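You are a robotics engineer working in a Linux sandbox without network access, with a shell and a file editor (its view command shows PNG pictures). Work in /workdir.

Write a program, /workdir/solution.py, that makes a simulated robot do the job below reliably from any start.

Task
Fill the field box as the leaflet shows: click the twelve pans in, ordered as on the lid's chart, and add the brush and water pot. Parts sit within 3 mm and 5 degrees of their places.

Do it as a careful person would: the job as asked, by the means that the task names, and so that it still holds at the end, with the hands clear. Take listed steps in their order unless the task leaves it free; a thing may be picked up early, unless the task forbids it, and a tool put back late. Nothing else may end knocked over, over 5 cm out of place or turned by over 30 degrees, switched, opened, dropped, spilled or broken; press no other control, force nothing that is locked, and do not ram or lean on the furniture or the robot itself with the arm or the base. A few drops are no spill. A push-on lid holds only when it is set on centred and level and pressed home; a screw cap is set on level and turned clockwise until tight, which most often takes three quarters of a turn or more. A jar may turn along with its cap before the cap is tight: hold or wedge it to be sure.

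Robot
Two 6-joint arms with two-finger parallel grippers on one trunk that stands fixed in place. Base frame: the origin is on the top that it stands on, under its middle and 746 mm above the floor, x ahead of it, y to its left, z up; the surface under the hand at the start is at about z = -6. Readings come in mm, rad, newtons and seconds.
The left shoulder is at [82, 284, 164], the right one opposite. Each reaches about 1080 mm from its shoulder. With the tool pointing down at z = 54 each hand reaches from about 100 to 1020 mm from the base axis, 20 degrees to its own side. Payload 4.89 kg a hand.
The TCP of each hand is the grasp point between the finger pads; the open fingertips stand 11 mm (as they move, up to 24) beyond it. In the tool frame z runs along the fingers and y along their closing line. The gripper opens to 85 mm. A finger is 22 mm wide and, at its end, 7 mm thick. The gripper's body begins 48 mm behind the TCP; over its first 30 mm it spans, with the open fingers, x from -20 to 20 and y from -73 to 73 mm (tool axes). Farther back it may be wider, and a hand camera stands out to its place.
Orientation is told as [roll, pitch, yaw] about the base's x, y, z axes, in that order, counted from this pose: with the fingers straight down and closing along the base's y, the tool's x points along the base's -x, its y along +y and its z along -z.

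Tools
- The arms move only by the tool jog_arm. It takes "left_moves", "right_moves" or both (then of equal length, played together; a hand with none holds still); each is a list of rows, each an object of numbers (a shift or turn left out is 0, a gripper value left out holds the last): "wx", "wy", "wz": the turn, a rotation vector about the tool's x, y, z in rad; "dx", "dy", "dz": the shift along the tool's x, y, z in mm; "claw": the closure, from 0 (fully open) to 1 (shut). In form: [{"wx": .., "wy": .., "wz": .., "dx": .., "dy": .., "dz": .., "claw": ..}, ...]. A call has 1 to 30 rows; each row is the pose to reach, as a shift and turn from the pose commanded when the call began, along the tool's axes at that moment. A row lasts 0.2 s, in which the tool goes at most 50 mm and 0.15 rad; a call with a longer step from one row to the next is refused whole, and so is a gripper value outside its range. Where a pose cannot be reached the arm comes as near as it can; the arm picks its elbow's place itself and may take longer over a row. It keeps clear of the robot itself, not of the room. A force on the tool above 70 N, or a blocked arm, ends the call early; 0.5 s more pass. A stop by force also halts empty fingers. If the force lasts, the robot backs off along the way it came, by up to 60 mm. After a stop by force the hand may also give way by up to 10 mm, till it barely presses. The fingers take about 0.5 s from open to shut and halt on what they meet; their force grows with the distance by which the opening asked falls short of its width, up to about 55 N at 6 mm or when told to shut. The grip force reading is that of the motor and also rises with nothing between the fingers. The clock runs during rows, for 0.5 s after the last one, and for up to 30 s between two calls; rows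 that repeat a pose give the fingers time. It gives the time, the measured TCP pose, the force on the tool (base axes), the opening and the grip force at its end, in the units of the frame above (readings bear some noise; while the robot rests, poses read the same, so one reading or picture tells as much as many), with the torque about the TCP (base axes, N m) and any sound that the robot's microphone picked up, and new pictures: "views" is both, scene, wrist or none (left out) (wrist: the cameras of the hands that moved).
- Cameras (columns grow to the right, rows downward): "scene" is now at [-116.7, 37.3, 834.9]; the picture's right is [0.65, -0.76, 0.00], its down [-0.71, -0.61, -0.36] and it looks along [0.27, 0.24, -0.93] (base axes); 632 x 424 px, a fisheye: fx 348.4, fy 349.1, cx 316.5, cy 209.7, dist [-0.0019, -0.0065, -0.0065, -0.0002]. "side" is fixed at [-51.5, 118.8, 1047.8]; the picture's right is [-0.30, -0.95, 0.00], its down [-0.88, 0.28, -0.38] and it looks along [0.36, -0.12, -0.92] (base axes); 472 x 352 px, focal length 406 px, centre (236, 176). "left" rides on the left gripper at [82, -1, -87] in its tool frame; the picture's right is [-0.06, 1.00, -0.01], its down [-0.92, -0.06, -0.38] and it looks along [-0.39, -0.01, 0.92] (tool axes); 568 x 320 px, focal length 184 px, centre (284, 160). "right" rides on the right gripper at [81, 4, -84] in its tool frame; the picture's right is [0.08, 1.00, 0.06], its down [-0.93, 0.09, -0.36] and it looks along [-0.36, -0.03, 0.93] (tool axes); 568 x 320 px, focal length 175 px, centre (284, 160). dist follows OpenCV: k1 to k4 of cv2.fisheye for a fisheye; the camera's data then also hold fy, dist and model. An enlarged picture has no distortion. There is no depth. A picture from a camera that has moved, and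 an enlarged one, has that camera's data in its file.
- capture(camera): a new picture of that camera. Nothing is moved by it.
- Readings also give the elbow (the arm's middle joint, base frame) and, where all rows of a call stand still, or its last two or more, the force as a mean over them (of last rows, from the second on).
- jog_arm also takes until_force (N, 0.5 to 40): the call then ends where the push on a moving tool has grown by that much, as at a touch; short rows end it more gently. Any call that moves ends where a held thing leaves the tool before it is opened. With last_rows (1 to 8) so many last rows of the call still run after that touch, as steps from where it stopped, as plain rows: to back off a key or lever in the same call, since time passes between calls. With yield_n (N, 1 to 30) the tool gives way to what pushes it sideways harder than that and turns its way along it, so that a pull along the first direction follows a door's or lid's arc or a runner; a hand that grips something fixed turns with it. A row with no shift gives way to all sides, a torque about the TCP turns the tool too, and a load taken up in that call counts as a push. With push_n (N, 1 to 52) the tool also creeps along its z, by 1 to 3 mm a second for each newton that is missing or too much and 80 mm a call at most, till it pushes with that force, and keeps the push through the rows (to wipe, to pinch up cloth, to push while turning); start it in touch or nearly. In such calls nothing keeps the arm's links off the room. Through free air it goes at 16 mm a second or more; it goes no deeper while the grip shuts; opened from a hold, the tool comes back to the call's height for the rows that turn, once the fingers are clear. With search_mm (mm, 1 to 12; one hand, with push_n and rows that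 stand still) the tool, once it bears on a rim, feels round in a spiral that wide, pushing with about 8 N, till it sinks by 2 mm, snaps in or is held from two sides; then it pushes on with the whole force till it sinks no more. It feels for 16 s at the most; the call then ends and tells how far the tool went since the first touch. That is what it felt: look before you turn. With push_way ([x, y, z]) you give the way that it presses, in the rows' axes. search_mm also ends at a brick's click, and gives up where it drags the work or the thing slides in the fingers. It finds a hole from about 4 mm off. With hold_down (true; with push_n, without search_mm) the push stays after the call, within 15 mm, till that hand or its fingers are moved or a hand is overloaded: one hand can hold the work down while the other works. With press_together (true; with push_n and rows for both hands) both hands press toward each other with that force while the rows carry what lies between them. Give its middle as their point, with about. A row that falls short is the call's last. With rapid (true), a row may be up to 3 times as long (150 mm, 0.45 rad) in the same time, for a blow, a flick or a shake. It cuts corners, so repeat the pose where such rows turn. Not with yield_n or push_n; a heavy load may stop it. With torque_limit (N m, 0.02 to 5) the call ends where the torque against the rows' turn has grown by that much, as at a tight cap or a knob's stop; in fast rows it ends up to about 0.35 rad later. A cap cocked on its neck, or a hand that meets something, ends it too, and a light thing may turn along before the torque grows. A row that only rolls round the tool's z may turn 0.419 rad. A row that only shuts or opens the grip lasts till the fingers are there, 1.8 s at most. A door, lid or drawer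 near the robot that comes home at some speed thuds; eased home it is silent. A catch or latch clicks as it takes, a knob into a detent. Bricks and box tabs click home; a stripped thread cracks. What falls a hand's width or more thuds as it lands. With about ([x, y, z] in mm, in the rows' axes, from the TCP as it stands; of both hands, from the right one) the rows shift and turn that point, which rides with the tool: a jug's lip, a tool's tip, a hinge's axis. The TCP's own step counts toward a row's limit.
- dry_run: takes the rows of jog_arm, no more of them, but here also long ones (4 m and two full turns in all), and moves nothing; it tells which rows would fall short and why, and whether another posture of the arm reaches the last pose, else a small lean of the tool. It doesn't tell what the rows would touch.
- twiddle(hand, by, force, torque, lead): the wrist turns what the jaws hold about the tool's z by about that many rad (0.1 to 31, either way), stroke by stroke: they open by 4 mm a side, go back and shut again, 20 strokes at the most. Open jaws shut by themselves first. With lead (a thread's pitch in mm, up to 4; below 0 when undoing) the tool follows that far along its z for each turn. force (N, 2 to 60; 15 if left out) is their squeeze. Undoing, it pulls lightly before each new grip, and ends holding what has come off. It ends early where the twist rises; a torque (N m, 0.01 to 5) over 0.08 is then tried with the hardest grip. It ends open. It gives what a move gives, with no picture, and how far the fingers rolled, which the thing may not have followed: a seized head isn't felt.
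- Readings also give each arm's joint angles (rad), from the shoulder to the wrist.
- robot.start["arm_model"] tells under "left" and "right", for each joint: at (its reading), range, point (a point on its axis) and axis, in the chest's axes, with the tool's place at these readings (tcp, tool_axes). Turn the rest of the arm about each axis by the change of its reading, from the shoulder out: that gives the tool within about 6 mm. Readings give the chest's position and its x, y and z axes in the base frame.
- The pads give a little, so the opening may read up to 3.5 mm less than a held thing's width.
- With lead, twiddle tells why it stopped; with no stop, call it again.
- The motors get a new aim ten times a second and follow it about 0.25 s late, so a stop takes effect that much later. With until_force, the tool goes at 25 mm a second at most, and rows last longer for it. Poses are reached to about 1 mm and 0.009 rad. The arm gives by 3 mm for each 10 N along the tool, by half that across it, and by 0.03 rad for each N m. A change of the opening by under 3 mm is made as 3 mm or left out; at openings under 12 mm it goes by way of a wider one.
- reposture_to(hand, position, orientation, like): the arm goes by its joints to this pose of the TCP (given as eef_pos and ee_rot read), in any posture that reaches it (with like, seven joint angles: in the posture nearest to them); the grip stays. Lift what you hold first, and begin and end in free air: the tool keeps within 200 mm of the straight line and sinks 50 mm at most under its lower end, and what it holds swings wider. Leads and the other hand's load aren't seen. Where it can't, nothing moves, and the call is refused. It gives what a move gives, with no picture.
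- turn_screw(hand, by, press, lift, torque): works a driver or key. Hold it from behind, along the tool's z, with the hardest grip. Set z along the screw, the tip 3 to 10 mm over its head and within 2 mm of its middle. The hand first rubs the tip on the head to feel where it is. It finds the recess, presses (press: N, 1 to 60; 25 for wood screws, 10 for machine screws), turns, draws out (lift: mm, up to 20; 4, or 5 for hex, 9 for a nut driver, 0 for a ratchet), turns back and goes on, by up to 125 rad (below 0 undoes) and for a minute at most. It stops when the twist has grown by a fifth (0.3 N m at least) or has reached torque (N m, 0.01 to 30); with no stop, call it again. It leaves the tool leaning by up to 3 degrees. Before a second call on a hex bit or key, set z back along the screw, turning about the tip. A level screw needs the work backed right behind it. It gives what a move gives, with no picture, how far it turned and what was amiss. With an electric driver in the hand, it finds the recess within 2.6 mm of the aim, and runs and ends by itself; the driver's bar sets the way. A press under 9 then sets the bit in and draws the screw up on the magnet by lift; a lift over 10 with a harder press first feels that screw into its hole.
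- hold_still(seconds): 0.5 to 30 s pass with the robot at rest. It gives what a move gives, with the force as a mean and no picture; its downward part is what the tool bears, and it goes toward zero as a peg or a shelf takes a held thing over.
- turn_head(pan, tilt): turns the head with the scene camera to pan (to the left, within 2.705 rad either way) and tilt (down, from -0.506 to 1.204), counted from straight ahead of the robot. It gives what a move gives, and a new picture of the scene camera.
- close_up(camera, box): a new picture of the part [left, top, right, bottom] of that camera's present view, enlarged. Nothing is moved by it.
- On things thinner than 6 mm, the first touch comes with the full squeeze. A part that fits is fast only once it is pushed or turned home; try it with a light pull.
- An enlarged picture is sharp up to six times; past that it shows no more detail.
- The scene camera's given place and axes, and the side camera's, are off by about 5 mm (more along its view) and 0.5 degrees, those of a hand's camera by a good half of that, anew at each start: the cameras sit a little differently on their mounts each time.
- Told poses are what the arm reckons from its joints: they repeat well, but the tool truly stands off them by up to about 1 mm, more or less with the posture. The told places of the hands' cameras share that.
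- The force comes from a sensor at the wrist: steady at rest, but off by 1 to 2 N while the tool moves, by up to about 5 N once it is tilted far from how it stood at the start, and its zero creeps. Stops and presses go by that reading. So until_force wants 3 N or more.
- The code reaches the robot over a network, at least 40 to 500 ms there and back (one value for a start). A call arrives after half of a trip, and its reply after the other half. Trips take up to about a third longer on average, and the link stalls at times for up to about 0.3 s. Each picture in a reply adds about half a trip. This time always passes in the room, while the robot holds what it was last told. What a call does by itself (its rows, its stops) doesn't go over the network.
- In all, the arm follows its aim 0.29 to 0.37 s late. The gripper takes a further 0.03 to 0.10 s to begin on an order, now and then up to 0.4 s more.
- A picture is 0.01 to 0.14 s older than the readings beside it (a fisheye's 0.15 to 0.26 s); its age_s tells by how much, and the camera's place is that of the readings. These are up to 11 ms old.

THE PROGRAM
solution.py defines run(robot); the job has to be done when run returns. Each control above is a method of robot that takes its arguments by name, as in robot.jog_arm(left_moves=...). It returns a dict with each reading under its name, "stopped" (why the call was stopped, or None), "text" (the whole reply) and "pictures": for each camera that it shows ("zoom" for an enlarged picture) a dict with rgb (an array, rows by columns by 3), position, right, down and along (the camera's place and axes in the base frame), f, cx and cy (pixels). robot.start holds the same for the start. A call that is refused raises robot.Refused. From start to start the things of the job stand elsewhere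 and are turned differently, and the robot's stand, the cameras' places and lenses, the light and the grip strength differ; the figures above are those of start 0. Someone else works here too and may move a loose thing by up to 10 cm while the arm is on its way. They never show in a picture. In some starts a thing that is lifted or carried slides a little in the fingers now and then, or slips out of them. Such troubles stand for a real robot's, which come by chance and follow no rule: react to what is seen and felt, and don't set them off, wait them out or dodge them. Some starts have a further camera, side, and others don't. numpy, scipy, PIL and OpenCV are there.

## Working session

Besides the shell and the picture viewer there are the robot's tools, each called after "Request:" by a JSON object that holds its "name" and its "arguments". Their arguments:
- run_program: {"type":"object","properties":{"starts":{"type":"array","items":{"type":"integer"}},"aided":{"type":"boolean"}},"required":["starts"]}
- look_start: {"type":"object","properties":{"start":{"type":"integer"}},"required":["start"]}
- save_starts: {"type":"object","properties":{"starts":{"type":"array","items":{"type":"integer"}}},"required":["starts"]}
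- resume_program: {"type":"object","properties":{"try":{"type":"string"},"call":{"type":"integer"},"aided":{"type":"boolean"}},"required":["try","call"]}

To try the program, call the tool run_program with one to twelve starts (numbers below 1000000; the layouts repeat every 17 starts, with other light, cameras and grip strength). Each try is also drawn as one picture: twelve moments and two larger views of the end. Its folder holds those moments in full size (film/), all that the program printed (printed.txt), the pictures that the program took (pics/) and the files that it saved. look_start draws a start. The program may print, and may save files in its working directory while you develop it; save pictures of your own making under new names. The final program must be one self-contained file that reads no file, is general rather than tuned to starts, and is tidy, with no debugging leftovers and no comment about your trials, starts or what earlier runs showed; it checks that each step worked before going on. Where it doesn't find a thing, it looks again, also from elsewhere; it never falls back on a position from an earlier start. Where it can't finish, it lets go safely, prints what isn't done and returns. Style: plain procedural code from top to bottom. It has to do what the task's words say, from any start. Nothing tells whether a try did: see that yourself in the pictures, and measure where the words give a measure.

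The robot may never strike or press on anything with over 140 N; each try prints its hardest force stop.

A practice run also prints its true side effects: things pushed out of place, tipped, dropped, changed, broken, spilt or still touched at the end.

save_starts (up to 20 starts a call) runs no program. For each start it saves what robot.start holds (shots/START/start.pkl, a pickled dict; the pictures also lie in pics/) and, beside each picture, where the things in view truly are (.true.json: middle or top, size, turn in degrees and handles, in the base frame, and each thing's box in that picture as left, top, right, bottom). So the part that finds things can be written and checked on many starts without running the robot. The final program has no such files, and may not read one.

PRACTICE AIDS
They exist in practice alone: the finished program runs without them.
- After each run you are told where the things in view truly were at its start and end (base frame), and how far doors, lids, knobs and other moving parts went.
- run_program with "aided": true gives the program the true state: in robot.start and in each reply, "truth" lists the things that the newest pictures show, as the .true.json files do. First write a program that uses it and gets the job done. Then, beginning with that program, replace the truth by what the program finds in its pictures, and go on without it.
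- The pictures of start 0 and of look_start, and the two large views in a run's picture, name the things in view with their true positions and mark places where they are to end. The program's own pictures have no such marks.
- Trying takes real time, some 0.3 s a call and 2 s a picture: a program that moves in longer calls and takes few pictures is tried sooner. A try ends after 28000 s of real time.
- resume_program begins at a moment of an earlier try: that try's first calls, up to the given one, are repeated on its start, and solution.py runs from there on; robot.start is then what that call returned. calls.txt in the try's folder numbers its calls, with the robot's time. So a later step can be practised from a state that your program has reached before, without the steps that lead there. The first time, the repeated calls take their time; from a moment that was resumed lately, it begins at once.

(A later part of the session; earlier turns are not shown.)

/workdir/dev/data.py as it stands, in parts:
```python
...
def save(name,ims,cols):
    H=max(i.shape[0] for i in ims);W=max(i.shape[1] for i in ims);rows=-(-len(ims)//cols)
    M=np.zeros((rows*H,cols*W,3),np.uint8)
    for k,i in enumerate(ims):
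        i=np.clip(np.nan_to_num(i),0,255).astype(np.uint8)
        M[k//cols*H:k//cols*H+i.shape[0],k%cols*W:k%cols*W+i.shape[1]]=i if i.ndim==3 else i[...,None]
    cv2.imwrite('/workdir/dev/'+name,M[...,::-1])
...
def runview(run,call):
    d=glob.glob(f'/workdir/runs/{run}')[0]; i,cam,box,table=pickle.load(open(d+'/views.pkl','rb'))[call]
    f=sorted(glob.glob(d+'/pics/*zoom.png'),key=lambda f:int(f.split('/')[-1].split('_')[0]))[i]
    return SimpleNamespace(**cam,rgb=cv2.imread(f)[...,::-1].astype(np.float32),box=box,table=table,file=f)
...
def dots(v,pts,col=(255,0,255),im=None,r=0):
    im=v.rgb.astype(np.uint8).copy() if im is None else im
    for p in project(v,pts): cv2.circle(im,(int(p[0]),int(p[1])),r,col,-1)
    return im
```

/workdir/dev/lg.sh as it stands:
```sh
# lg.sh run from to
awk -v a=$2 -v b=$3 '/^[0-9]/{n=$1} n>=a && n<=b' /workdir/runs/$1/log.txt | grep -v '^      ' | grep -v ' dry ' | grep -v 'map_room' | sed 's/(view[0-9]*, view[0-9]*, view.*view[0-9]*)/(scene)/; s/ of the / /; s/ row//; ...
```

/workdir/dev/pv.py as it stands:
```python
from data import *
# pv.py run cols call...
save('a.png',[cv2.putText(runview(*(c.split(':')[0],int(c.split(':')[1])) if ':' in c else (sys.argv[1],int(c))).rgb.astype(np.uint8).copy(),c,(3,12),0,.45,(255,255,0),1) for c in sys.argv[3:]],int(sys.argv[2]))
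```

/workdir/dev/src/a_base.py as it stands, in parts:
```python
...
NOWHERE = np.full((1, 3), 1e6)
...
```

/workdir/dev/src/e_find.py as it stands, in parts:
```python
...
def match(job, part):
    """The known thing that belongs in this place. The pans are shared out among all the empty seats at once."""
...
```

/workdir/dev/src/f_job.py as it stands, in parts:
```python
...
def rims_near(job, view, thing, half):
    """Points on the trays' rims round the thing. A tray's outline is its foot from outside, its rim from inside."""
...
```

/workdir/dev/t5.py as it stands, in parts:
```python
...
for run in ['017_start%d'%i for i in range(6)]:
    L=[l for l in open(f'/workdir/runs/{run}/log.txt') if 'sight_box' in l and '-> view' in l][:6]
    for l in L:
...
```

```bash
cd /workdir; sh dev/lg.sh 025_start7 105 235 170; echo; sh dev/lg.sh 025_start5 196 262 170
```

```text
106 pick_up pan 2 back pan[338.9 -222.0 10.3 0 0 1.091]#1:0.03/0.25 ERR cobalt [-55.1 -6.0 -3.7] 53 tilt 0 -> True 
106 > set_down 
109 jog right [199.7, -135.7, 27.2] [0.6, 0.0, 2.1] 28.8 touch
109 lower right [200.1 -135.9 21.8 -0.002 0.351 1.572] 3 -> 5.44 
109 let_go width 28.8
111 set_down -> None 
111 put_in pan 2 back -> False 
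113 approach grip right w29 yaw 1.57 lean 0 slide 0 True 
118 notice (view118) 1 
118 fit pan (view116, view118) moved [1.4 0.1 -2.8 0 0.048 0.002] q 1.00 ERR marigo [-0.6 0.1 -1.1] 0 tilt 0
118 fit pan (view116, view118) moved [5.6 0.2 -10.8 -0 0.048 0.003] q 1.00 ERR marigo [-0.6 0.1 -1.1] 0 tilt 0
118 fit pan (view116, view118) moved [9.7 0.4 -18.8 -0 0.049 0.002] q 1.00 ERR marigo [-0.5 0.0 -1.1] 0 tilt 0
118 inspect pan[199.4 -139.7 6.9 0 0 1.578]#1:0.02/0.29 ERR marigo [-0.6 0.3 -1.1] 0 tilt 0 
121 approach grip right w29 yaw -1.56 lean 0 slide 0 True 
123 lower right [199.4 -135.7 25.5 0 0 -1.564] 4 -> -0.23 
125 pick_up pan 2 back pan[199.5 -139.8 6.7 0.002 0 1.571]#1:0.04/0.28 ERR marigo [0.5 1.2 -56.3] 0 tilt 0 -> True 
127 jog right [284.0, -101.7, 81.0] [-0.1, -0.6, 0.7] 0.0 STOP stopped in 11 (right hand): the held thing left the tool; the commanded pose is now the measured one
127 sight_box right 3.15 79.17 -> None [294.8 -21.5 3.1 -1.279 0.959] 
127 LOST pan [284.0 -101.7 81.0 -0.003 -0.005 -0.621] from [199.4 -139.7 6.9 0 0 1.578] boxXY [73.7 -33.4 77.9]
127 put_in pan 2 back -> False 
137 LANDED {'name': 'marigold paint pan', 'centre': [280.0, -135.0, 3.0], 'size': [18.0, 29.0, 10.0], 'yaw': -176.0, 'tilt': 0, 'foot_top_z': [-2.0, 8.0]} boxXY [104.4 -4
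145 follow_box (scene) -> True [294.8 -19.5 3.1 -1.279 0.959] 
145 notice (view138) 14 
148 approach grip right w29 yaw -3.07 lean 0 slide 0 True 
153 notice (view153) 1 
153 fit pan (view151, view153) moved [-1.6 -0.1 -3.4 -0.004 -0.044 0.009] q 0.98 ERR marigo [0.1 -0.6 -1.6] 0 tilt 0
153 fit pan (view151, view153) moved [-5.6 -0.2 -11.4 -0.004 -0.043 0.008] q 0.98 ERR marigo [0.1 -0.6 -1.6] -0 tilt 0
153 fit pan (view151, view153) moved [-9.6 -0.4 -19.4 -0.005 -0.044 0.009] q 0.98 ERR marigo [0.1 -0.6 -1.5] 0 tilt 0
153 inspect pan[279.9 -135.6 6.4 0 0 0.070]#1:0.03/0.30 ERR marigo [-0.1 -0.6 -1.6] -0 tilt 0 
155 approach grip right w29 yaw -3.07 lean 0 slide 0 True 
157 jog right [284.2, -135.0, 33.9] [0.2, -0.9, 2.3] 39.2 touch
157 lower right [283.9 -135.3 25.1 0 0 -3.072] 4 -> 8.82 
157 let_go width 39.2
159 pick_up pan 2 back pan[279.8 -135.1 10.4 0 0 0.067]#1:0.04/0.25 ERR marigo [-0.2 -0.1 2.4] -0 tilt 0 -> False 
159 MISSED
161 approach grip right w29 yaw -3.07 lean 0 slide 0 True 
166 notice (view166) 1 
166 fit pan (view164, view166) moved [-1.4 -0.1 -2.7 -0.002 -0.043 -0] q 1.00 ERR marigo [0.4 -0.5 -1.0] -0 tilt 0
166 fit pan (view164, view166) moved [-5.6 -0.2 -10.7 -0.004 -0.041 0.001] q 1.00 ERR marigo [0.4 -0.5 -1.0] -0 tilt 0
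166 fit pan (view164, view166) moved [-9.7 -0.4 -18.7 -0.003 -0.044 -0] q 1.00 ERR marigo [0.5 -0.5 -0.9] -0 tilt 0
166 inspect pan[280.2 -135.5 7.0 0 0 0.066]#1:0.02/0.30 ERR marigo [0.2 -0.5 -1.0] -0 tilt 0 
168 approach grip right w29 yaw -3.08 lean 0 slide 0 True 
170 jog right [284.5, -135.0, 34.2] [-0.5, -0.9, 1.2] 39.2 touch
170 lower right [284.2 -135.3 25.7 0 0 -3.076] 4 -> 8.53 
170 let_go width 39.2
172 pick_up pan 2 back pan[279.9 -135.6 6.4 0 0 0.070]#1:0.03/0.30 ERR marigo [-0.1 -0.6 -1.6] -0 tilt 0 -> False 
172 MISSED
174 approach grip right w29 yaw -3.08 lean 0.35 slide 0 False 
179 notice (view179) 1 
179 fit pan (view177, view179) moved [-0.7 -0.0 -2.8 -0.009 -0.038 0.003] q 1.00 ERR marigo [0.6 -0.6 -1.0] -0 tilt 0
179 fit pan (view177, view179) moved [-2.5 -0.2 -10.8 -0.006 -0.039 0.002] q 1.00 ERR marigo [0.6 -0.6 -1.0] -0 tilt 0
179 fit pan (view177, view179) moved [-4.3 -0.3 -18.8 -0.007 -0.039 0.002] q 1.00 ERR marigo [0.6 -0.6 -1.0] -0 tilt 0
179 inspect pan[280.4 -135.6 7.0 0 0 0.066]#1:0.03/0.29 ERR marigo [0.4 -0.6 -1.0] -0 tilt 0 
182 approach grip right w29 yaw 0.07 lean 0 slide 0 True 
184 jog right [276.8, -135.3, 33.8] [0.7, -1.1, 1.4] 39.2 touch
184 lower right [276.4 -135.9 25.6 0 0 0.066] 4 -> 8.20 
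184 let_go width 39.2
186 pick_up pan 2 back pan[280.2 -135.5 7.0 0 0 0.066]#1:0.02/0.30 ERR marigo [0.2 -0.5 -1.0] -0 tilt 0 -> False 
186 MISSED
194 approach grip right w29 yaw 0.07 lean -0.7 slide 0 False 
199 notice (view199) 1 
199 fit pan (view197, view199) moved [1.4 0.1 -1.0 -0.012 0.053 -0.006] q 0.99 ERR marigo [-0.2 -0.6 -0.2] -1 tilt 0
199 fit pan (view197, view199) moved [12.4 0.4 -9.0 -0.011 0.054 -0.006] q 0.99 ERR marigo [-0.3 -0.6 -0.2] -1 tilt 0
199 fit pan (view197, view199) moved [23.2 0.7 -16.8 -0.014 0.053 -0.010] q 0.98 ERR marigo [-0.5 -0.6 -0.0] -1 tilt 0
199 inspect pan[280.0 -135.5 7.8 0 0 0.051]#1:0.04/0.27 ERR marigo [0.0 -0.5 -0.2] -1 tilt 0 
201 approach grip right w29 yaw 0.05 lean -0.7 slide 5 False 
203 jog right [278.7, -135.5, 35.7] [-1.6, -2.0, 3.1] 39.2 touch
203 lower right [278.7 -135.6 27.1 0 -0.700 0.051] 4 -> 8.58 
203 let_go width 39.2
205 pick_up pan 2 back pan[280.4 -135.6 7.0 0 0 0.066]#1:0.03/0.29 ERR marigo [0.4 -0.6 -1.0] -0 tilt 0 -> False 
205 MISSED
207 approach grip right w29 yaw 0.05 lean -0.35 slide 5 False 
212 notice (view212) 1 
212 fit pan (view210, view212) moved [1.5 0.0 -1.8 0.001 0.054 0.001] q 1.00 ERR marigo [-0.5 -0.3 -0.0] -0 tilt 0
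212 fit pan (view210, view212) moved [7.7 0.1 -9.8 0.001 0.054 0] q 1.00 ERR marigo [-0.5 -0.3 -0.0] -0 tilt 0
212 fit pan (view210, view212) moved [13.9 0.2 -17.7 -0.002 0.055 -0.001] q 1.00 ERR marigo [-0.6 -0.3 0.1] -1 tilt 0
212 inspect pan[279.8 -135.3 7.9 0 0 0.062]#1:0.01/0.31 ERR marigo [-0.2 -0.3 -0.0] -0 tilt 0 
220 approach grip right w29 yaw 0.06 lean -0.35 slide 0 False 
222 jog right [275.9, -135.7, 36.2] [0.0, -1.5, 3.0] 38.8 touch
222 lower right [276.1 -135.5 28.3 0 -0.350 0.062] 4 -> 7.90 
222 let_go width 38.8
224 pick_up pan 2 back pan[280.0 -135.5 7.8 0 0 0.051]#1:0.04/0.27 ERR marigo [0.0 -0.5 -0.2] -1 tilt 0 -> False 
224 MISSED
234 approach grip left w18 yaw -1.51 lean 0.7 slide 5 False 

206 approach grip left w31 yaw -0.68 lean 0.35 slide 0 False 
208 lower left [276.7 380.1 28.5 -0 0.350 -0.678] 4 -> 0.42 
209 jog left [276.7, 380.1, 29.0] [0.7, 3.1, 3.4] 30.8 
210 pick_up pan 4 back pan[277.3 384.9 4.5 0 0 2.453]#2:0.05/0.27 ERR magent [4.3 1.9 -58.9] -0 tilt 0 -> True 
210 > set_down 
213 jog left [179.9, -3.1, 22.6] [-0.5, 2.7, 1.2] 30.8 touch
213 lower left [180.0 -3.6 16.6 0.011 0.349 -1.563] 3 -> 6.03 
213 let_go width 30.8
215 set_down -> None 
215 put_in pan 4 back -> False 
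217 approach grip left w20 yaw -0.01 lean 0 slide 0 False 
222 notice (view222) 1 
222 fit pan (view220, view222) moved [0.1 -1.2 -2.5 -0.010 -0.003 -0.001] q 1.00 ERR magent [0.6 0.4 -0.4] 0 tilt 0
222 fit pan (view220, view222) moved [0.4 -5.7 -10.4 -0.011 -0.004 -0.001] q 1.00 ERR magent [0.6 0.4 -0.4] 0 tilt 0
222 fit pan (view220, view222) moved [0.4 -4.5 -8.0 0.065 -0.039 -0] q 0.72 ERR magent [-5.5 0.3 10.0] 0 tilt 0
222 inspect pan[180.6 1.4 1.9 0 0 1.575]#2:0.11/0.30 ERR magent [0.6 0.4 -0.4] 0 tilt 0 
224 approach grip left w20 yaw 0.00 lean 0 slide 0 False 
226 lower left [180.6 1.4 20.7 0 0 0.004] 4 -> 0.55 
228 pick_up pan 4 back pan[179.9 0.5 2.3 0 -0 1.565]#2:0.11/0.32 ERR magent [1.9 -0.5 -54.1] -0 tilt 0 -> True 
228 > set_down 
231 jog left [180.6, 0.3, 21.2] [0.0, -0.6, 0.6] 19.5 touch
231 lower left [180.6 0.3 15.7 0.002 0 -0] 3 -> 5.48 
231 let_go width 19.5
233 set_down -> None 
233 put_in pan 4 back -> False 
235 approach grip left w20 yaw -0.00 lean 0 slide 0 False 
240 notice (view240) 1 
240 fit pan (view238, view240) moved [0.0 -0.6 -1.2 -0.005 -0.003 0] q 1.00 ERR magent [0.5 0.6 0.8] 0 tilt 0
240 fit pan (view238, view240) moved [0.4 -5.0 -9.2 -0.005 -0.002 0] q 1.00 ERR magent [0.4 0.6 0.8] 0 tilt 0
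240 fit pan (view238, view240) moved [0.6 -4.6 -8.1 0.077 0.006 -0.009] q 0.62 ERR magent [-4.9 0.5 9.8] -0 tilt 0
240 inspect pan[179.4 0.6 3.1 0 0 1.574]#2:0.11/0.30 ERR magent [0.4 0.6 0.8] 0 tilt 0 
242 approach grip left w20 yaw 0.00 lean 0 slide 0 False 
244 lower left [179.4 0.6 21.9 0 0 0.003] 4 -> 0.28 
246 pick_up pan 4 back pan[180.0 -0.0 1.7 -0.002 0.002 1.566]#2:0.11/0.30 ERR magent [1.0 -1.0 -54.6] -0 tilt 0 -> True 
246 > set_down 
250 jog left [180.6, -0.8, 22.4] [0.1, -0.4, 0.1] 19.5 touch
250 lower left [179.7 -0.2 15.8 -0.002 -0.002 -3.140] 3 -> 6.55 
250 let_go width 19.5
252 set_down -> None 
252 put_in pan 4 back -> False 
254 approach grip left w20 yaw 3.14 lean 0 slide 0 False 
259 notice (view259) 1 
259 fit pan (view257, view259) moved [-0.1 1.7 -2.6 0.012 -0 -0] q 0.98 ERR magent [-0.3 0.5 -0.8] 0 tilt 0
259 fit pan (view257, view259) moved [-0.3 6.1 -10.6 0.013 -0.002 -0] q 0.95 ERR magent [-0.3 0.5 -0.7] 0 tilt 0
259 fit pan (view257, view259) moved [-0.2 5.1 -9.1 -0.059 -0.006 -0.002] q 0.51 ERR magent [5.5 0.9 8.8] 0 tilt 0
259 inspect pan[179.8 -0.5 1.6 0 0 1.577]#2:0.11/0.29 ERR magent [-0.2 0.5 -0.8] 0 tilt 0 
261 approach grip left w20 yaw -3.14 lean 0 slide 0 False 
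```

```bash
cd /workdir; grep -n -i 'left the\|held thing' runs/025_start7/calls.txt | head -5; sed -n '120,130p' runs/025_start7/calls.txt | cut -c1-300; grep -h 'LOST\|LANDED\|held thing' runs/*/log.txt | cut -c1-260
```

```text
120 191.4 s jog_arm
121 193.6 s jog_arm
122 195.1 s jog_arm
123 198.2 s jog_arm
124 199.8 s jog_arm
125 201.3 s jog_arm
126 201.4 s dry_run
127 204.1 s jog_arm
128 204.1 s dry_run
129 208.5 s jog_arm
130 208.6 s close_up
280    jog left [317.3, 271.3, 81.2] [0.7, 0.1, -0.4] 0.0  STOP stopped in row 4 (left hand): the held thing left the tool; the commanded pose is now the measured one
320    jog right [321.9, -293.6, 39.6] [-0.6, 0.0, 0.8] 0.0  STOP stopped in row 4 (right hand): the held thing left the tool; the commanded pose is now the measured one
394    jog right [324.1, -274.3, 41.9] [-1.0, 0.2, 0.9] 0.0  STOP stopped in row 3 (right hand): the held thing left the tool; the commanded pose is now the measured one
177    jog right [327.4, -44.7, 35.3] [0.4, 0.3, 1.1] 0.0  STOP stopped in row 1 (right hand): the held thing left the tool; the commanded pose is now the measured one
897    jog right [334.0, -112.5, 71.3] [0.3, 0.5, -0.2] 0.0  STOP stopped in row 2 (right hand): the held thing left the tool; the commanded pose is now the measured one
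898 LOST pan [334.1 -112.5 91.1 0.000 0.005 1.513] from [325.5 -327.4 14.9 0.000 0.000 1.445] boxXY [55.2 27.4 88.3]
908 LANDED {'name': 'cobalt paint pan', 'centre': [264.0, -7.0, 12.0], 'size': [19.0, 29.0, 10.0], 'yaw': -3.0, 'tilt': 154, 'foot_top_z': [3.0, 20.0]} boxXY [-46.1 -48.7 9.2] (view901)
1202    jog left [284.1, 6.4, 68.6] [0.0, 0.2, 0.4] 0.0  STOP stopped in row 3 (left hand): the held thing left the tool; the commanded pose is now the measured one
1203 LOST pan [283.8 6.7 88.6 0.007 0.005 -1.627] from [200.5 20.0 8.7 0.000 0.000 1.568] boxXY [-60.8 -30.1 85.1]
1213 LANDED {'name': 'turquoise paint pan', 'centre': [291.0, 51.0, 7.0], 'size': [19.0, 29.0, 10.0], 'yaw': 28.0, 'tilt': 90, 'foot_top_z': [-2.0, 17.0]} boxXY [-105.4 -25.6 3.5] (view1206)
127    jog right [284.0, -101.7, 81.0] [-0.1, -0.6, 0.7] 0.0  STOP stopped in row 11 (right hand): the held thing left the tool; the commanded pose is now the measured one
127 LOST pan [284.0 -101.7 81.0 -0.003 -0.005 -0.621] from [199.4 -139.7 6.9 0.000 0.000 1.578] boxXY [73.7 -33.4 77.9]
137 LANDED {'name': 'marigold paint pan', 'centre': [280.0, -135.0, 3.0], 'size': [18.0, 29.0, 10.0], 'yaw': -176.0, 'tilt': 0, 'foot_top_z': [-2.0, 8.0]} boxXY [104.4 -46.8 -0.1] (view130)
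356    jog right [328.1, -64.7, 81.7] [-0.1, -0.9, 0.4] 0.0  STOP stopped in row 15 (right hand): the held thing left the tool; the commanded pose is now the measured one
356 LOST pan [328.1 -64.7 81.7 0.002 0.000 0.070] from [421.6 -119.9 7.5 0.000 0.000 1.575] boxXY [52.8 18.9 78.6]
366 LANDED {'name': 'marigold paint pan', 'centre': [346.0, -46.0, 12.0], 'size': [18.0, 29.0, 10.0], 'yaw': 105.0, 'tilt': 176, 'foot_top_z': [6.0, 18.0]} boxXY [40.1 41.4 8.9] (view359)
474    jog left [298.9, -37.0, 82.4] [0.3, 0.9, 0.1] 0.0  STOP stopped in row 10 (left hand): the held thing left the tool; the commanded pose is now the measured one
474 LOST pan [298.9 -37.0 82.4 0.003 0.005 -1.281] from [171.6 40.7 8.1 0.000 0.000 2.926] boxXY [15.1 -0.4 79.1]
484 LANDED {'name': 'violet paint pan', 'centre': [263.0, -36.0, 12.0], 'size': [18.0, 29.0, 10.0], 'yaw': -111.0, 'tilt': 13, 'foot_top_z': [3.0, 21.0]} boxXY [4.0 -34.6 8.7] (view477)
```

```bash
cd /workdir; awk '/^[0-9]/{n=$1} n>=215 && n<=226' runs/025_start5/log.txt | grep dry; grep -h ' dry ' runs/025*/log.txt | sed 's/^[0-9]* *//; s/[0-9]\+/N/g' | sort | uniq -c | sort -rn | head; for r in 025_start10 025_start9 025_start6; do echo $r; sh dev/lg.sh $r 0 2000 200 | grep -B4 -A2 '> set_down' | grep 'approach\|pick_up\|lower.* 3 ->' | sed 's/ERR.*//; s/#.*//' | cut -c1-70 | paste -sd' ' | sed 's/ \([0-9]* approach\)/\n\1/g' | cut -c1-200 | head -24; done
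```

```text
    241 dry  row N, N (row N: the arm would meet the robot's body; short by
    170 dry  row N (row N: the arm would meet the robot's body; short by N
    119 dry : row N (row N: the arm would meet the robot's body; short by N
    115 dry  row N, N, N (row N: the arm would meet the robot's body; short
     95 dry : row N, N (row N: the arm would meet the robot's body; short b
     64 dry  row N, N, N, N (row N: the arm would meet the robot's body; sh
     57 dry : row N, N, N (row N: the arm would meet the robot's body; shor
     45 dry  row N, N, N, N, N (row N: the arm would meet the robot's body;
     22 dry : row N, N, N, N (row N: the arm would meet the robot's body; s
     16 dry  row N, N, N, N (row N: joint N at its end (N is at the shoulde
025_start10
131 approach grip right w29 yaw 1.05 lean 0.35 slide 0 False  135 pick_up pan 1 back pan[266.3 -393.4 9.8 0 0 1.051] 138 lower right [200.2 -175.9 21.4 0.002 0.351 1.572] 3 -> 8.35 
161 approach grip right w29 yaw 1.57 lean 0 slide 5 False  165 pick_up pan 1 back pan[200.2 -179.6 9.4 -0.002 -0.002 1.571] 168 lower right [201.0 -175.0 19.7 0.002 0.002 1.568] 3 -> 7.28 
191 approach grip right w29 yaw 1.57 lean 0.7 slide 5 False  195 pick_up pan 1 back pan[200.0 -179.5 8.3 0.005 -0.002 1.574] 198 lower right [200.7 -168.4 20.9 0 0.697 1.569] 3 -> 6.59 
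221 approach grip right w29 yaw 1.57 lean 0.7 slide 5 False  225 pick_up pan 1 back pan[199.5 -179.5 7.6 -0.002 -0.002 1.572] 228 lower right [200.0 -168.0 20.8 -0.005 0.700 1.568] 3 -> 8.05 
251 approach grip right w29 yaw 1.57 lean 0.7 slide 0 False  255 pick_up pan 1 back pan[200.3 -179.5 9.1 -0.002 -0.005 1.572] 258 lower right [200.7 -173.2 20.8 0.005 0.700 1.581] 3 -> 6.54 
287 approach grip right w29 yaw 1.58 lean 0 slide 5 False  291 pick_up pan 1 back pan[199.9 -179.5 7.6 0.001 0 1.572] 294 lower right [200.2 -174.9 19.8 -0.004 -0.003 1.570] 3 -> 5.84 
341 approach grip right w29 yaw -1.58 lean -0.35 slide 5 False  345 pick_up pan 1 back pan[200.5 -179.5 9.9 0 0 1.572] 353 lower right [179.2 -99.0 21.6 0.005 -0.345 1.575] 3 -> 8.59 
364 approach grip right w29 yaw 1.58 lean -0.35 slide 5 False  368 pick_up pan 1 back pan[180.6 -100.0 9.7 0.003 0.002 -1.569] 375 lower right [180.0 -98.6 21.6 0.004 -0.356 1.566] 3 -> 7.11 
386 approach grip right w29 yaw 1.56 lean -0.35 slide 5 False  390 pick_up pan 1 back pan[180.0 -99.8 8.2 0.001 -0.002 1.567] 397 lower right [180.2 -98.7 21.3 0.002 -0.349 1.574] 3 -> 7.89 
408 approach grip right w29 yaw 1.57 lean -0.35 slide 5 False  412 pick_up pan 1 back pan[180.2 -99.5 9.0 0 -0.003 1.568] 419 lower right [180.2 -98.7 21.1 0.002 -0.345 1.572] 3 -> 7.88 
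459 approach grip right w29 yaw 1.71 lean 0.35 slide 0 False  463 pick_up pan 2 back pan[301.0 -285.6 9.9 0 0 1.715] 466 lower right [180.0 -116.2 21.0 -0.002 0.349 1.574] 3 -> 8.97 
489 approach grip right w29 yaw 1.57 lean 0 slide 5 False  493 pick_up pan 2 back pan[180.3 -119.8 10.0 0.002 -0.004 1.570] 496 lower right [179.3 -114.7 20.0 0 0.003 1.573] 3 -> 7.30 
508 approach grip right w29 yaw -1.58 lean -0.35 slide 5 False  512 pick_up pan 2 back pan[179.4 -119.6 8.3 0.002 -0.006 1.566] 520 lower right [179.1 -98.9 21.7 0.005 -0.348 1.571] 3 -> 7.67 
532 approach grip right w29 yaw -1.56 lean -0.35 slide 5 False  536 pick_up pan 2 back pan[180.8 -99.4 8.7 -0.002 -0.001 -1.567] 544 lower right [179.7 -98.5 21.9 0.002 -0.349 1.571] 3 -> 6.62 
620 approach grip left w19 yaw 0.31 lean 0.7 slide -5 False  624 pick_up pan 3 back pan[257.0 256.0 9.9 0 0 1.879] 627 lower left [182.0 200.2 20.8 -0.005 0.703 -0.009] 3 -> 7.30 
638 approach grip left w19 yaw -0.01 lean 0.7 slide 5 False  642 pick_up pan 3 back pan[180.8 199.7 8.3 0.002 0.003 1.574] 670 lower left [187.9 39.5 20.7 0.002 0.696 -3.139] 3 -> 7.10 
681 approach grip left w29 yaw -1.58 lean -0.35 slide 5 False  685 pick_up pan 3 back pan[200.2 39.7 8.1 -0 0.003 -1.573] 696 lower left [200.2 18.4 21.3 -0.002 -0.346 -1.569] 3 -> 7.26 
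707 approach grip left w29 yaw -1.57 lean -0.35 slide 5 False  711 pick_up pan 3 back pan[199.5 19.8 8.3 0.005 0.003 1.570] 722 lower left [200.9 18.5 21.4 -0.007 -0.351 -1.567] 3 -> 7.95 
733 approach grip left w29 yaw -1.58 lean -0.35 slide 5 False  737 pick_up pan 3 back pan[200.5 20.3 9.0 -0 0.003 1.567] 748 lower left [200.3 19.1 21.8 0.004 -0.349 -1.574] 3 -> 7.05 
759 approach grip left w29 yaw -1.57 lean -0.35 slide 5 False  763 pick_up pan 3 back pan[200.3 20.2 8.1 -0.001 0.002 1.572] 774 lower left [200.2 18.8 21.5 0.002 -0.349 -1.573] 3 -> 8.00 
785 approach grip left w29 yaw -1.57 lean -0.35 slide 5 False  789 pick_up pan 3 back pan[200.0 20.4 9.0 -0.001 0.002 1.570] 800 lower left [201.2 18.9 21.1 0 -0.342 -1.576] 3 -> 6.85 
943 approach grip left w29 yaw -0.13 lean 0.35 slide 5 False  947 pick_up pan 1 front pan[224.6 336.7 9.9 0 0 3.015] 950 lower left [179.9 191.5 21.3 0.002 0.351 -1.572] 3 -> 8.31 
970 approach grip left w29 yaw -1.56 lean 0.35 slide 5 False  974 pick_up pan 1 front pan[180.8 199.8 9.4 -0.002 0.002 1.571] 977 lower left [179.6 191.1 21.3 0.003 0.348 -1.572] 3 -> 6.90 
1000 approach grip left w29 yaw -1.57 lean 0.35 slide 5 False  1004 pick_up pan 1 front pan[179.9 199.3 8.0 -0.001 0.002 1.572] 1007 lower left [179.6 191.4 22.0 0 0.351 -1.576] 3 -> 6.44 
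025_start9
100 approach grip right w28 yaw 0.52 lean 0.35 slide 5 False  104 pick_up pan 2 back pan[351.7 -283.7 6.0 0 0 0.516] 107 lower right [240.3 -291.8 16.9 0.003 0.347 1.572] 3 -> 11.68 
142 approach grip right w28 yaw 1.56 lean 0.7 slide -5 False  146 pick_up pan 2 back pan[240.9 -299.6 8.3 -0.005 -0 1.568] 149 lower right [239.9 -298.5 16.0 0 0.695 1.575] 3 -> 12.35  182 pick_up pan
334 approach grip right w28 yaw 1.51 lean -0.35 slide -5 False  338 pick_up pan 6 back pan[315.3 -368.4 6.0 0 0 1.506] 345 lower right [179.9 -8.6 17.4 0.002 -0.351 1.568] 3 -> 6.22 
390 approach grip left w28 yaw -0.12 lean 0.35 slide -5 False  394 pick_up pan 1 front pan[464.9 42.1 6.1 0 0 3.022] 397 lower left [299.9 140.9 17.6 -0.002 0.349 -1.571] 3 -> 12.12 
408 approach grip left w28 yaw -1.58 lean -0.35 slide -5 False  412 pick_up pan 1 front pan[300.1 140.1 8.8 -0.004 0.002 1.567] 415 lower left [299.8 148.4 17.4 -0.007 -0.353 -1.568] 3 -> 11.99 
541 approach grip left w28 yaw -0.26 lean 0.35 slide 0 False  545 pick_up pan 4 front pan[226.6 332.1 6.0 0 0 2.881] 548 lower left [319.4 135.6 17.3 0 0.347 -1.568] 3 -> 11.22 
595 approach grip right w18 yaw 1.26 lean -0.35 slide 0 False  599 pick_up pan 3 front pan[549.5 -316.0 6.1 0 0 2.836] 606 lower right [176.2 0.0 18.2 -0.002 -0.346 0.001] 3 -> 5.57 
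717 approach grip left w11 yaw -0.66 lean 0 slide 45 False  721 pick_up brush brush[361.6 304.1 1.9 0 0 5.603]  724 lower left [180.8 -84.7 14.5 -0.002 -0.008 -1.572] 3 -> 6.72  920 lower right [300.1
025_start6
97 approach grip right w30 yaw 0.76 lean 0.35 slide 0 False  101 pick_up pan 2 back pan[374.7 -159.6 5.4 0 0 0.769] 104 lower right [200.3 -76.9 17.1 -0.002 0.351 1.571] 3 -> 5.66  268 pick_up pan 1 f
311 approach grip left w19 yaw -1.71 lean 0 slide 0 False  315 pick_up pan 2 front pan[289.9 183.8 5.6 0 0 3.002] 318 lower left [179.6 100.4 15.5 0 -0.007 -0.003] 3 -> 6.48 
541 approach grip left w11 yaw -1.96 lean -0.35 slide -45 False  545 pick_up brush brush[258.5 352.0 1.6 0 0 1.152]  549 lower left [200.0 -9.1 15.8 0.002 -0.349 1.568] 3 -> 7.24 
```

```bash
cd /workdir; sh dev/lg.sh 025_start10 139 166 150; awk '/^[0-9]/{n=$1} n>=139 && n<=161' runs/025_start10/log.txt | grep dry | head -20; sh dev/lg.sh 025_start9 108 143 150 | grep -v fit; awk '/^[0-9]/{n=$1} n>=398 && n<=408' runs/025_start9/log.txt | cut -c1-120
```

```text
140 set_down -> None 
140 put_in pan 1 back -> False 
142 approach grip right w29 yaw 1.57 lean 0 slide 0 True 
147 notice (view147) 1 
147 fit pan (view145, view147) moved [0.2 0.0 -0.7 -0.012 0.063 -0.006] q 1.00 ERR primro [0.7 -0.4 0.3] -0 tilt 0
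147 fit pan (view145, view147) moved [4.1 0.1 -8.6 -0.012 0.066 -0.006] q 1.00 ERR primro [0.7 -0.5 0.3] -0 tilt 0
147 fit pan (view145, view147) moved [8.1 0.2 -16.7 -0.013 0.067 -0.006] q 1.00 ERR primro [0.7 -0.4 0.3] -0 tilt 0
147 inspect pan[200.6 -180.1 8.4 0 0 1.568]#0:0.09/0.26 ERR primro [0.6 -0.1 0.3] -0 tilt 0 
161 approach grip right w29 yaw 1.57 lean 0 slide 5 False 
163 lower right [200.6 -175.1 26.9 0 0 1.568] 4 -> 0.04 
165 pick_up pan 1 back pan[200.2 -179.6 9.4 -0.002 -0.002 1.571]#0:0.09/0.27 ERR primro [1.2 0.4 -53.7] 0 tilt 0 -> True 
165 > set_down 
148    dry : row 4 (row 4: the arm would meet the robot's body; short by 5
149    dry : row 4 (row 4: the arm would meet the robot's body; short by 5
150    dry : row 4 (row 4: the arm would meet the robot's body; short by 5
151    dry : row 6 (row 6: the arm would meet the robot's body; short by 5
152    dry : row 6 (row 6: the arm would meet the robot's body; short by 5
153    dry : row 6 (row 6: the arm would meet the robot's body; short by 5
154    dry : row 2, 3, 4 (row 2: the arm would meet the robot's body; shor
155    dry : row 3, 4 (row 3: the arm would meet the robot's body; short b
156    dry : row 3, 4 (row 3: the arm would meet the robot's body; short b
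157    dry : row 4, 5, 6 (row 4: the arm would meet the robot's body; shor
158    dry : row 5, 6 (row 5: the arm would meet the robot's body; short b
159    dry : row 5, 6 (row 5: the arm would meet the robot's body; short b
109 set_down -> None 
109 put_in pan 2 back -> False 
129 approach grip right w28 yaw 1.57 lean 0.35 slide 0 False 
134 notice (view134) 1 
134 inspect pan[241.0 -300.9 8.9 0 0 1.560]#1:0.03/0.28 ERR marigo [0.0 0.1 -1.0] -1 tilt 0 
142 approach grip right w28 yaw 1.56 lean 0.7 slide -5 False 
399 set_down  -> None  
399 put_in  pan 1 of the front row -> False  
401 approach  pan 1 of the front row pan[300.1 140.1 8.8 -0.004 0.002 1.567]#6:0.04/0.32 ERR turquo [0.2 0.1 -0.1] -0 ti
406 notice (view406) 2 
      pan[299.7 139.5 6.6 0.000 0.000 1.565]#6:0.04/0.31 ERR turquo [-0.3 -0.5 -2.3] -0 tilt 0 
      pan[353.7 189.4 7.1 0.000 0.000 0.640]#7:0.04/0.33 ERR leaf g [0.7 -0.6 -1.8] -0 tilt 0
406    fit pan (view404, view406) moved [1.3 -0.1 2.2 0.004 -0.030 -0.004] q 1.00  ERR turquo [-0.2 1.0 -0.1] -1 tilt 0
406    fit pan (view404, view406) moved [-3.0 0.2 -5.8 0.004 -0.030 -0.004] q 1.00  ERR turquo [-0.2 1.0 -0.1] -1 tilt 0
406    fit pan (view404, view406) moved [-7.4 0.6 -13.8 0.003 -0.030 -0.004] q 1.00  ERR turquo [-0.2 1.0 -0.1] -1 tilt 
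406 inspect  left pan[300.1 140.1 8.8 -0.004 0.002 1.567]#6:0.04/0.32 ERR turquo [0.2 0.1 -0.1] -0 tilt 0 -> pan[299.8 1
408 approach  pan 1 of the front row pan[299.8 140.8 8.7 0.000 0.000 1.561]#6:0.04/0.31 ERR turquo [-0.2 0.8 -0.1] -1 ti
```

View /workdir/runs/025_start10/film.png

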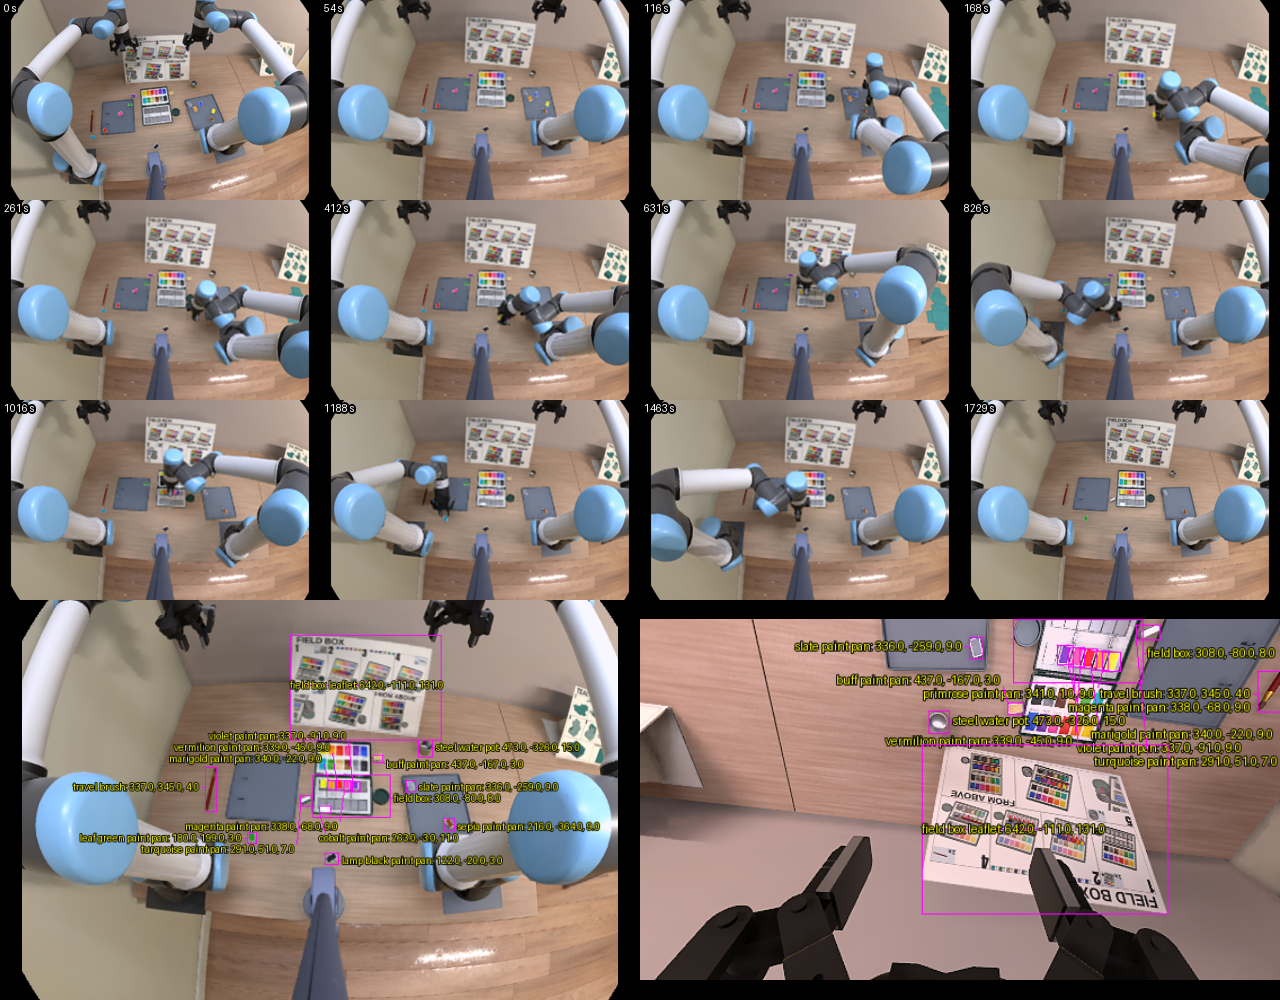

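```bash
cd /workdir/dev; python3 pv.py 025_start10 3 911 914 1219 025_start7:369 025_start7:372 025_start7:490; python3 -c "
import cv2; a=cv2.imread('a.png'); print(a.shape)"
```

```text
(640, 1704, 3)
```

View /workdir/dev/a.png

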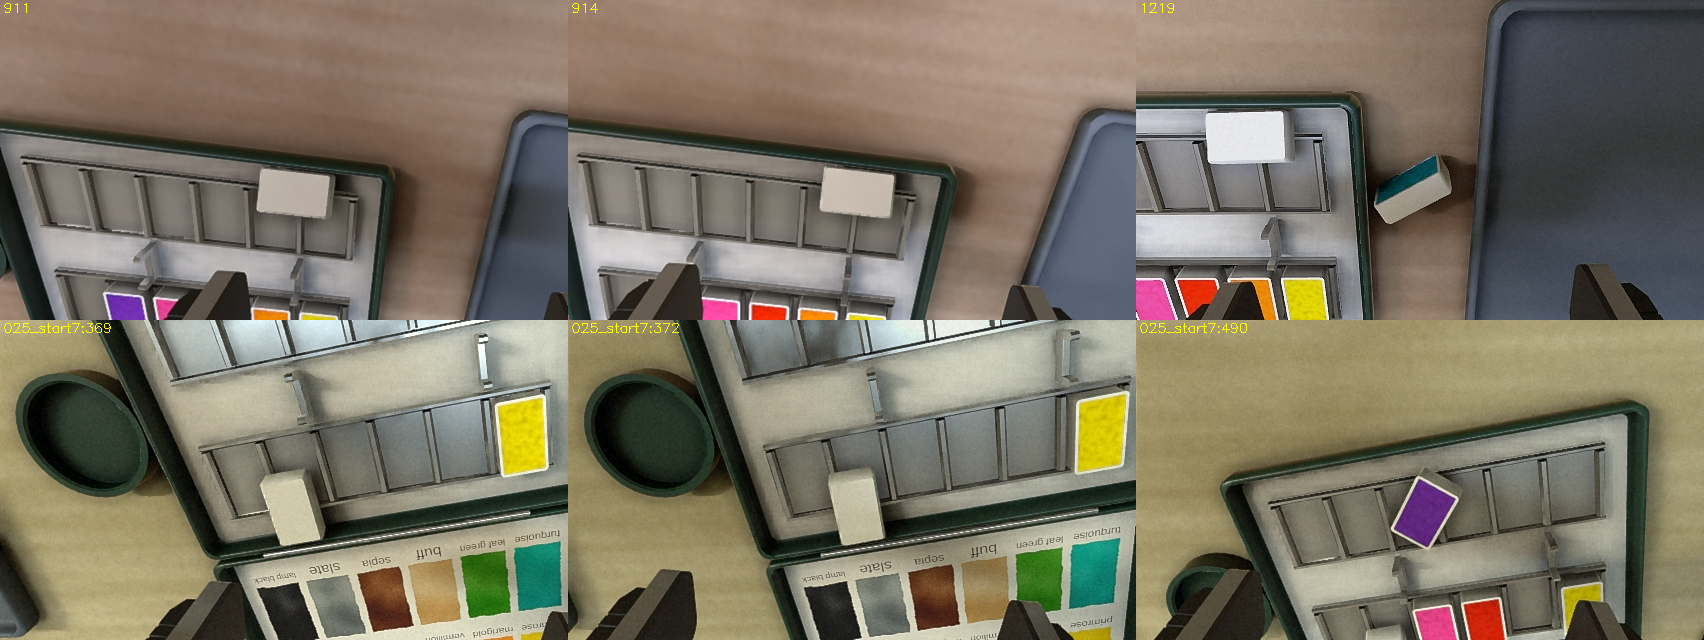

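```bash
cd /workdir/dev; python3 pv.py 025_start9 2 406 134; cd ..; sh dev/lg.sh 025_start9 760 830 150 | grep -v 'jog'; sh dev/lg.sh 025_start10 42 47 190
```

```text
764 approach grip right w39 yaw 2.36 lean 0 slide 0 True 
769 notice (view769) 1 
769 fit pot (view767, view769) moved [-0.8 1.6 -3.7 0 0 0] q 0.77 ERR steel [0.2 -0.4 -2.1] -83 tilt 0
769 fit pot (view767, view769) moved [-3.2 4.0 -10.0 0 0 0] q 0.76 ERR steel [0.7 -0.9 -0.4] -83 tilt 0
769 fit pot (view767, view769) moved [-2.0 4.8 -10.0 0 0 0] q 0.56 ERR steel [4.8 -3.0 7.6] -83 tilt 0
769 inspect pot[62.2 -62.4 23.7 0 0 0] ERR steel [0.2 -0.4 -2.1] -83 tilt 0 
771 approach grip right w39 yaw 2.36 lean 0 slide 0 True 
773 lower right [62.2 -62.4 32.6 0 0 2.356] 4 -> 0.12 
775 pick_up water pot pot[60.0 -61.0 27.4 0 0 0] ERR steel [-2.0 2.0 -52.4] -83 tilt 0 -> True 
778 sight_box right 3.14 90.14 -> view778 [289.3 -66.5 -1.5 -1.633 0.932] 
779 fit pot (view779) moved [-1.2 0.5 -1.1 -0.001 -0.001 0] q 0.64 ERR steel [-0.2 1.5 -3.4] -82 tilt 0
779 measure_held -> True [1.3 0.4 -10.5 -0.005 -0.002 -2.356] 
782 lower right [282.9 -174.6 35.8 -0.002 -0.005 1.508] 1.50 -> 8.44 
785 press_home water pot [282.9 -174.6 39.8 -0.002 -0.005 1.508] -> True 
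785 let_go width 38.8
787 put_in water pot -> True 
790 sight_box right 3.14 100 85 -> view790 [289.1 -66.5 -1.5 -1.633 0.932] 
793 fit pot (view793) moved [-3.6 0.6 -0.5 0 0 0] q 0.68 ERR steel [0.3 2.4 -4.1] -128 tilt 7
793 check right (water pot) -> None [False_] 
795 approach grip right w39 yaw 1.57 lean 0 slide 0 True 
800 notice (view800) 1 
800 fit pot (view798, view800) moved [2.0 2.8 -5.1 0 0 0] q 0.64 ERR steel [2.0 5.8 -10.5] -34 tilt 7
800 fit pot (view798, view800) moved [2.0 5.6 -10.0 0 0 0] q 0.61 ERR steel [1.2 4.2 -7.4] -34 tilt 7
800 fit pot (view798, view800) moved [0.4 4.4 -10.0 0 0 0] q 0.51 ERR steel [-1.2 -1.4 0.6] -34 tilt 7
800 inspect pot[285.0 -166.2 22.3 0 0 0] ERR steel [2.0 5.8 -10.5] -34 tilt 7 
802 approach grip right w39 yaw 1.57 lean 0 slide 0 True 
804 lower right [285.0 -166.2 31.2 0 0 1.571] 4 -> 0.02 
806 pick_up water pot pot[269.0 -171.0 27.4 0 0 0] ERR steel [-17.0 2.0 -50.4] -34 tilt 5 -> True 
809 sight_box right 3.15 89.64 -> view809 [289.5 -66.8 -1.5 -1.624 0.932] 
810 fit pot (view810) moved [-1.1 -0.9 -6.0 0.003 -0.007 -0] q 0.68 ERR steel [-0.3 4.8 -6.9] -34 tilt 5
810 measure_held -> True [-1.5 0.5 -14.9 0.001 -0.005 -1.578] 
813 lower right [284.5 -172.1 40.2 0.005 0.001 1.524] 1.50 -> 4.93 
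814 press_home water pot [284.5 -172.1 44.2 0.005 0.001 1.524] -> True 
814 let_go width 38.8
816 put_in water pot -> True 
819 sight_box right 3.14 100 85 -> view819 [289.4 -66.6 -1.5 -1.624 0.932] 
822 fit pot (view822) moved [-2.0 0.7 -0.5 0 0 0] q 0.53 ERR steel [0.5 3.6 -6.1] -123 tilt 16
822 check right (water pot) -> None [False_] 
42 follow_box (view42) 0 (0.88, 0.94, 1.00, 1.06, 1.12) -> True [308.9 -55.1 3.5 -1.626 0.940] 
42 sight_box right 3.14 100 85 -> view42 [307.7 -55.1 3.5 -1.626 0.952] 
45 jog right [311.1, -44.4, 26.2] [0.0, 0.0, 0.2] 0.0 STOP stopped in 18 (right hand): the force on the tool passed its limit at 70 N (the readings are from after the stop); the command
45 lower right [310.9 -44.4 8.1 0 0 1.513] 2 -> 18.15 
```

View /workdir/dev/a.png

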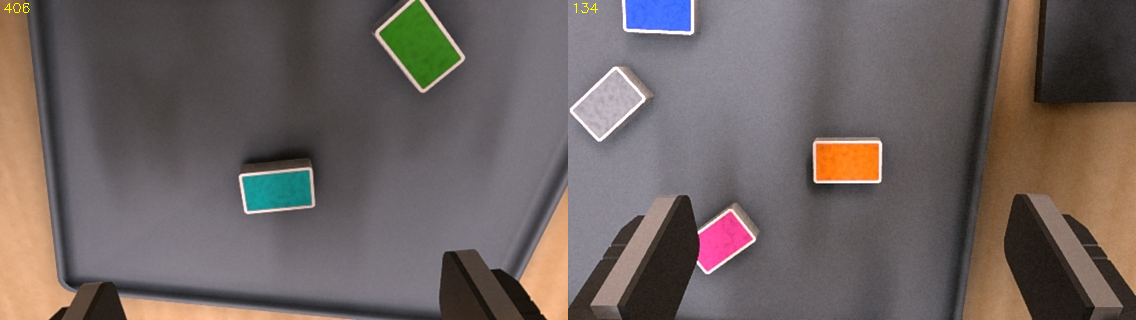

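```bash
cd /workdir/dev; cat > t.py <<'E'
from data import *
ims=[]
for run in ('025_start9','025_start10','025_start6','025_start8','025_start7'):
    L=open(f'/workdir/runs/{run}/log.txt').read().split('\n')
    for i,l in enumerate(L):
        m=re.match(r'(\d+) inspect .*-> pan\[([^\]]*)\]',l)
        if not m: continue
        nxt=[k for k in L[i+1:i+40] if ' approach ' in k or ' dry ' in k]
        if not nxt or ' dry ' in nxt[0] or 'True' in nxt[0][-8:]: continue
        v=runview(run,int(m[1])); pose=np.array(m[2].split(),float)
        th=SimpleNamespace(kind='pan',pose=pose)
        job=SimpleNamespace(box=v.box,table=v.table,leaflet=NOWHERE,things=[th],parts=[])
        R=rims_near(job,v,th,45); im=dots(v,R)
        cv2.putText(im,run[4:]+':'+m[1]+nxt[0].split('->')[-1][5:],(3,22),0,.7,(255,255,0),2)
        ims.append(cv2.resize(im,None,fx=.6,fy=.6,interpolation=cv2.INTER_AREA))
print(len(ims)); save('a.png',ims[:25],5)
E
python3 t.py
```

```text
56
```

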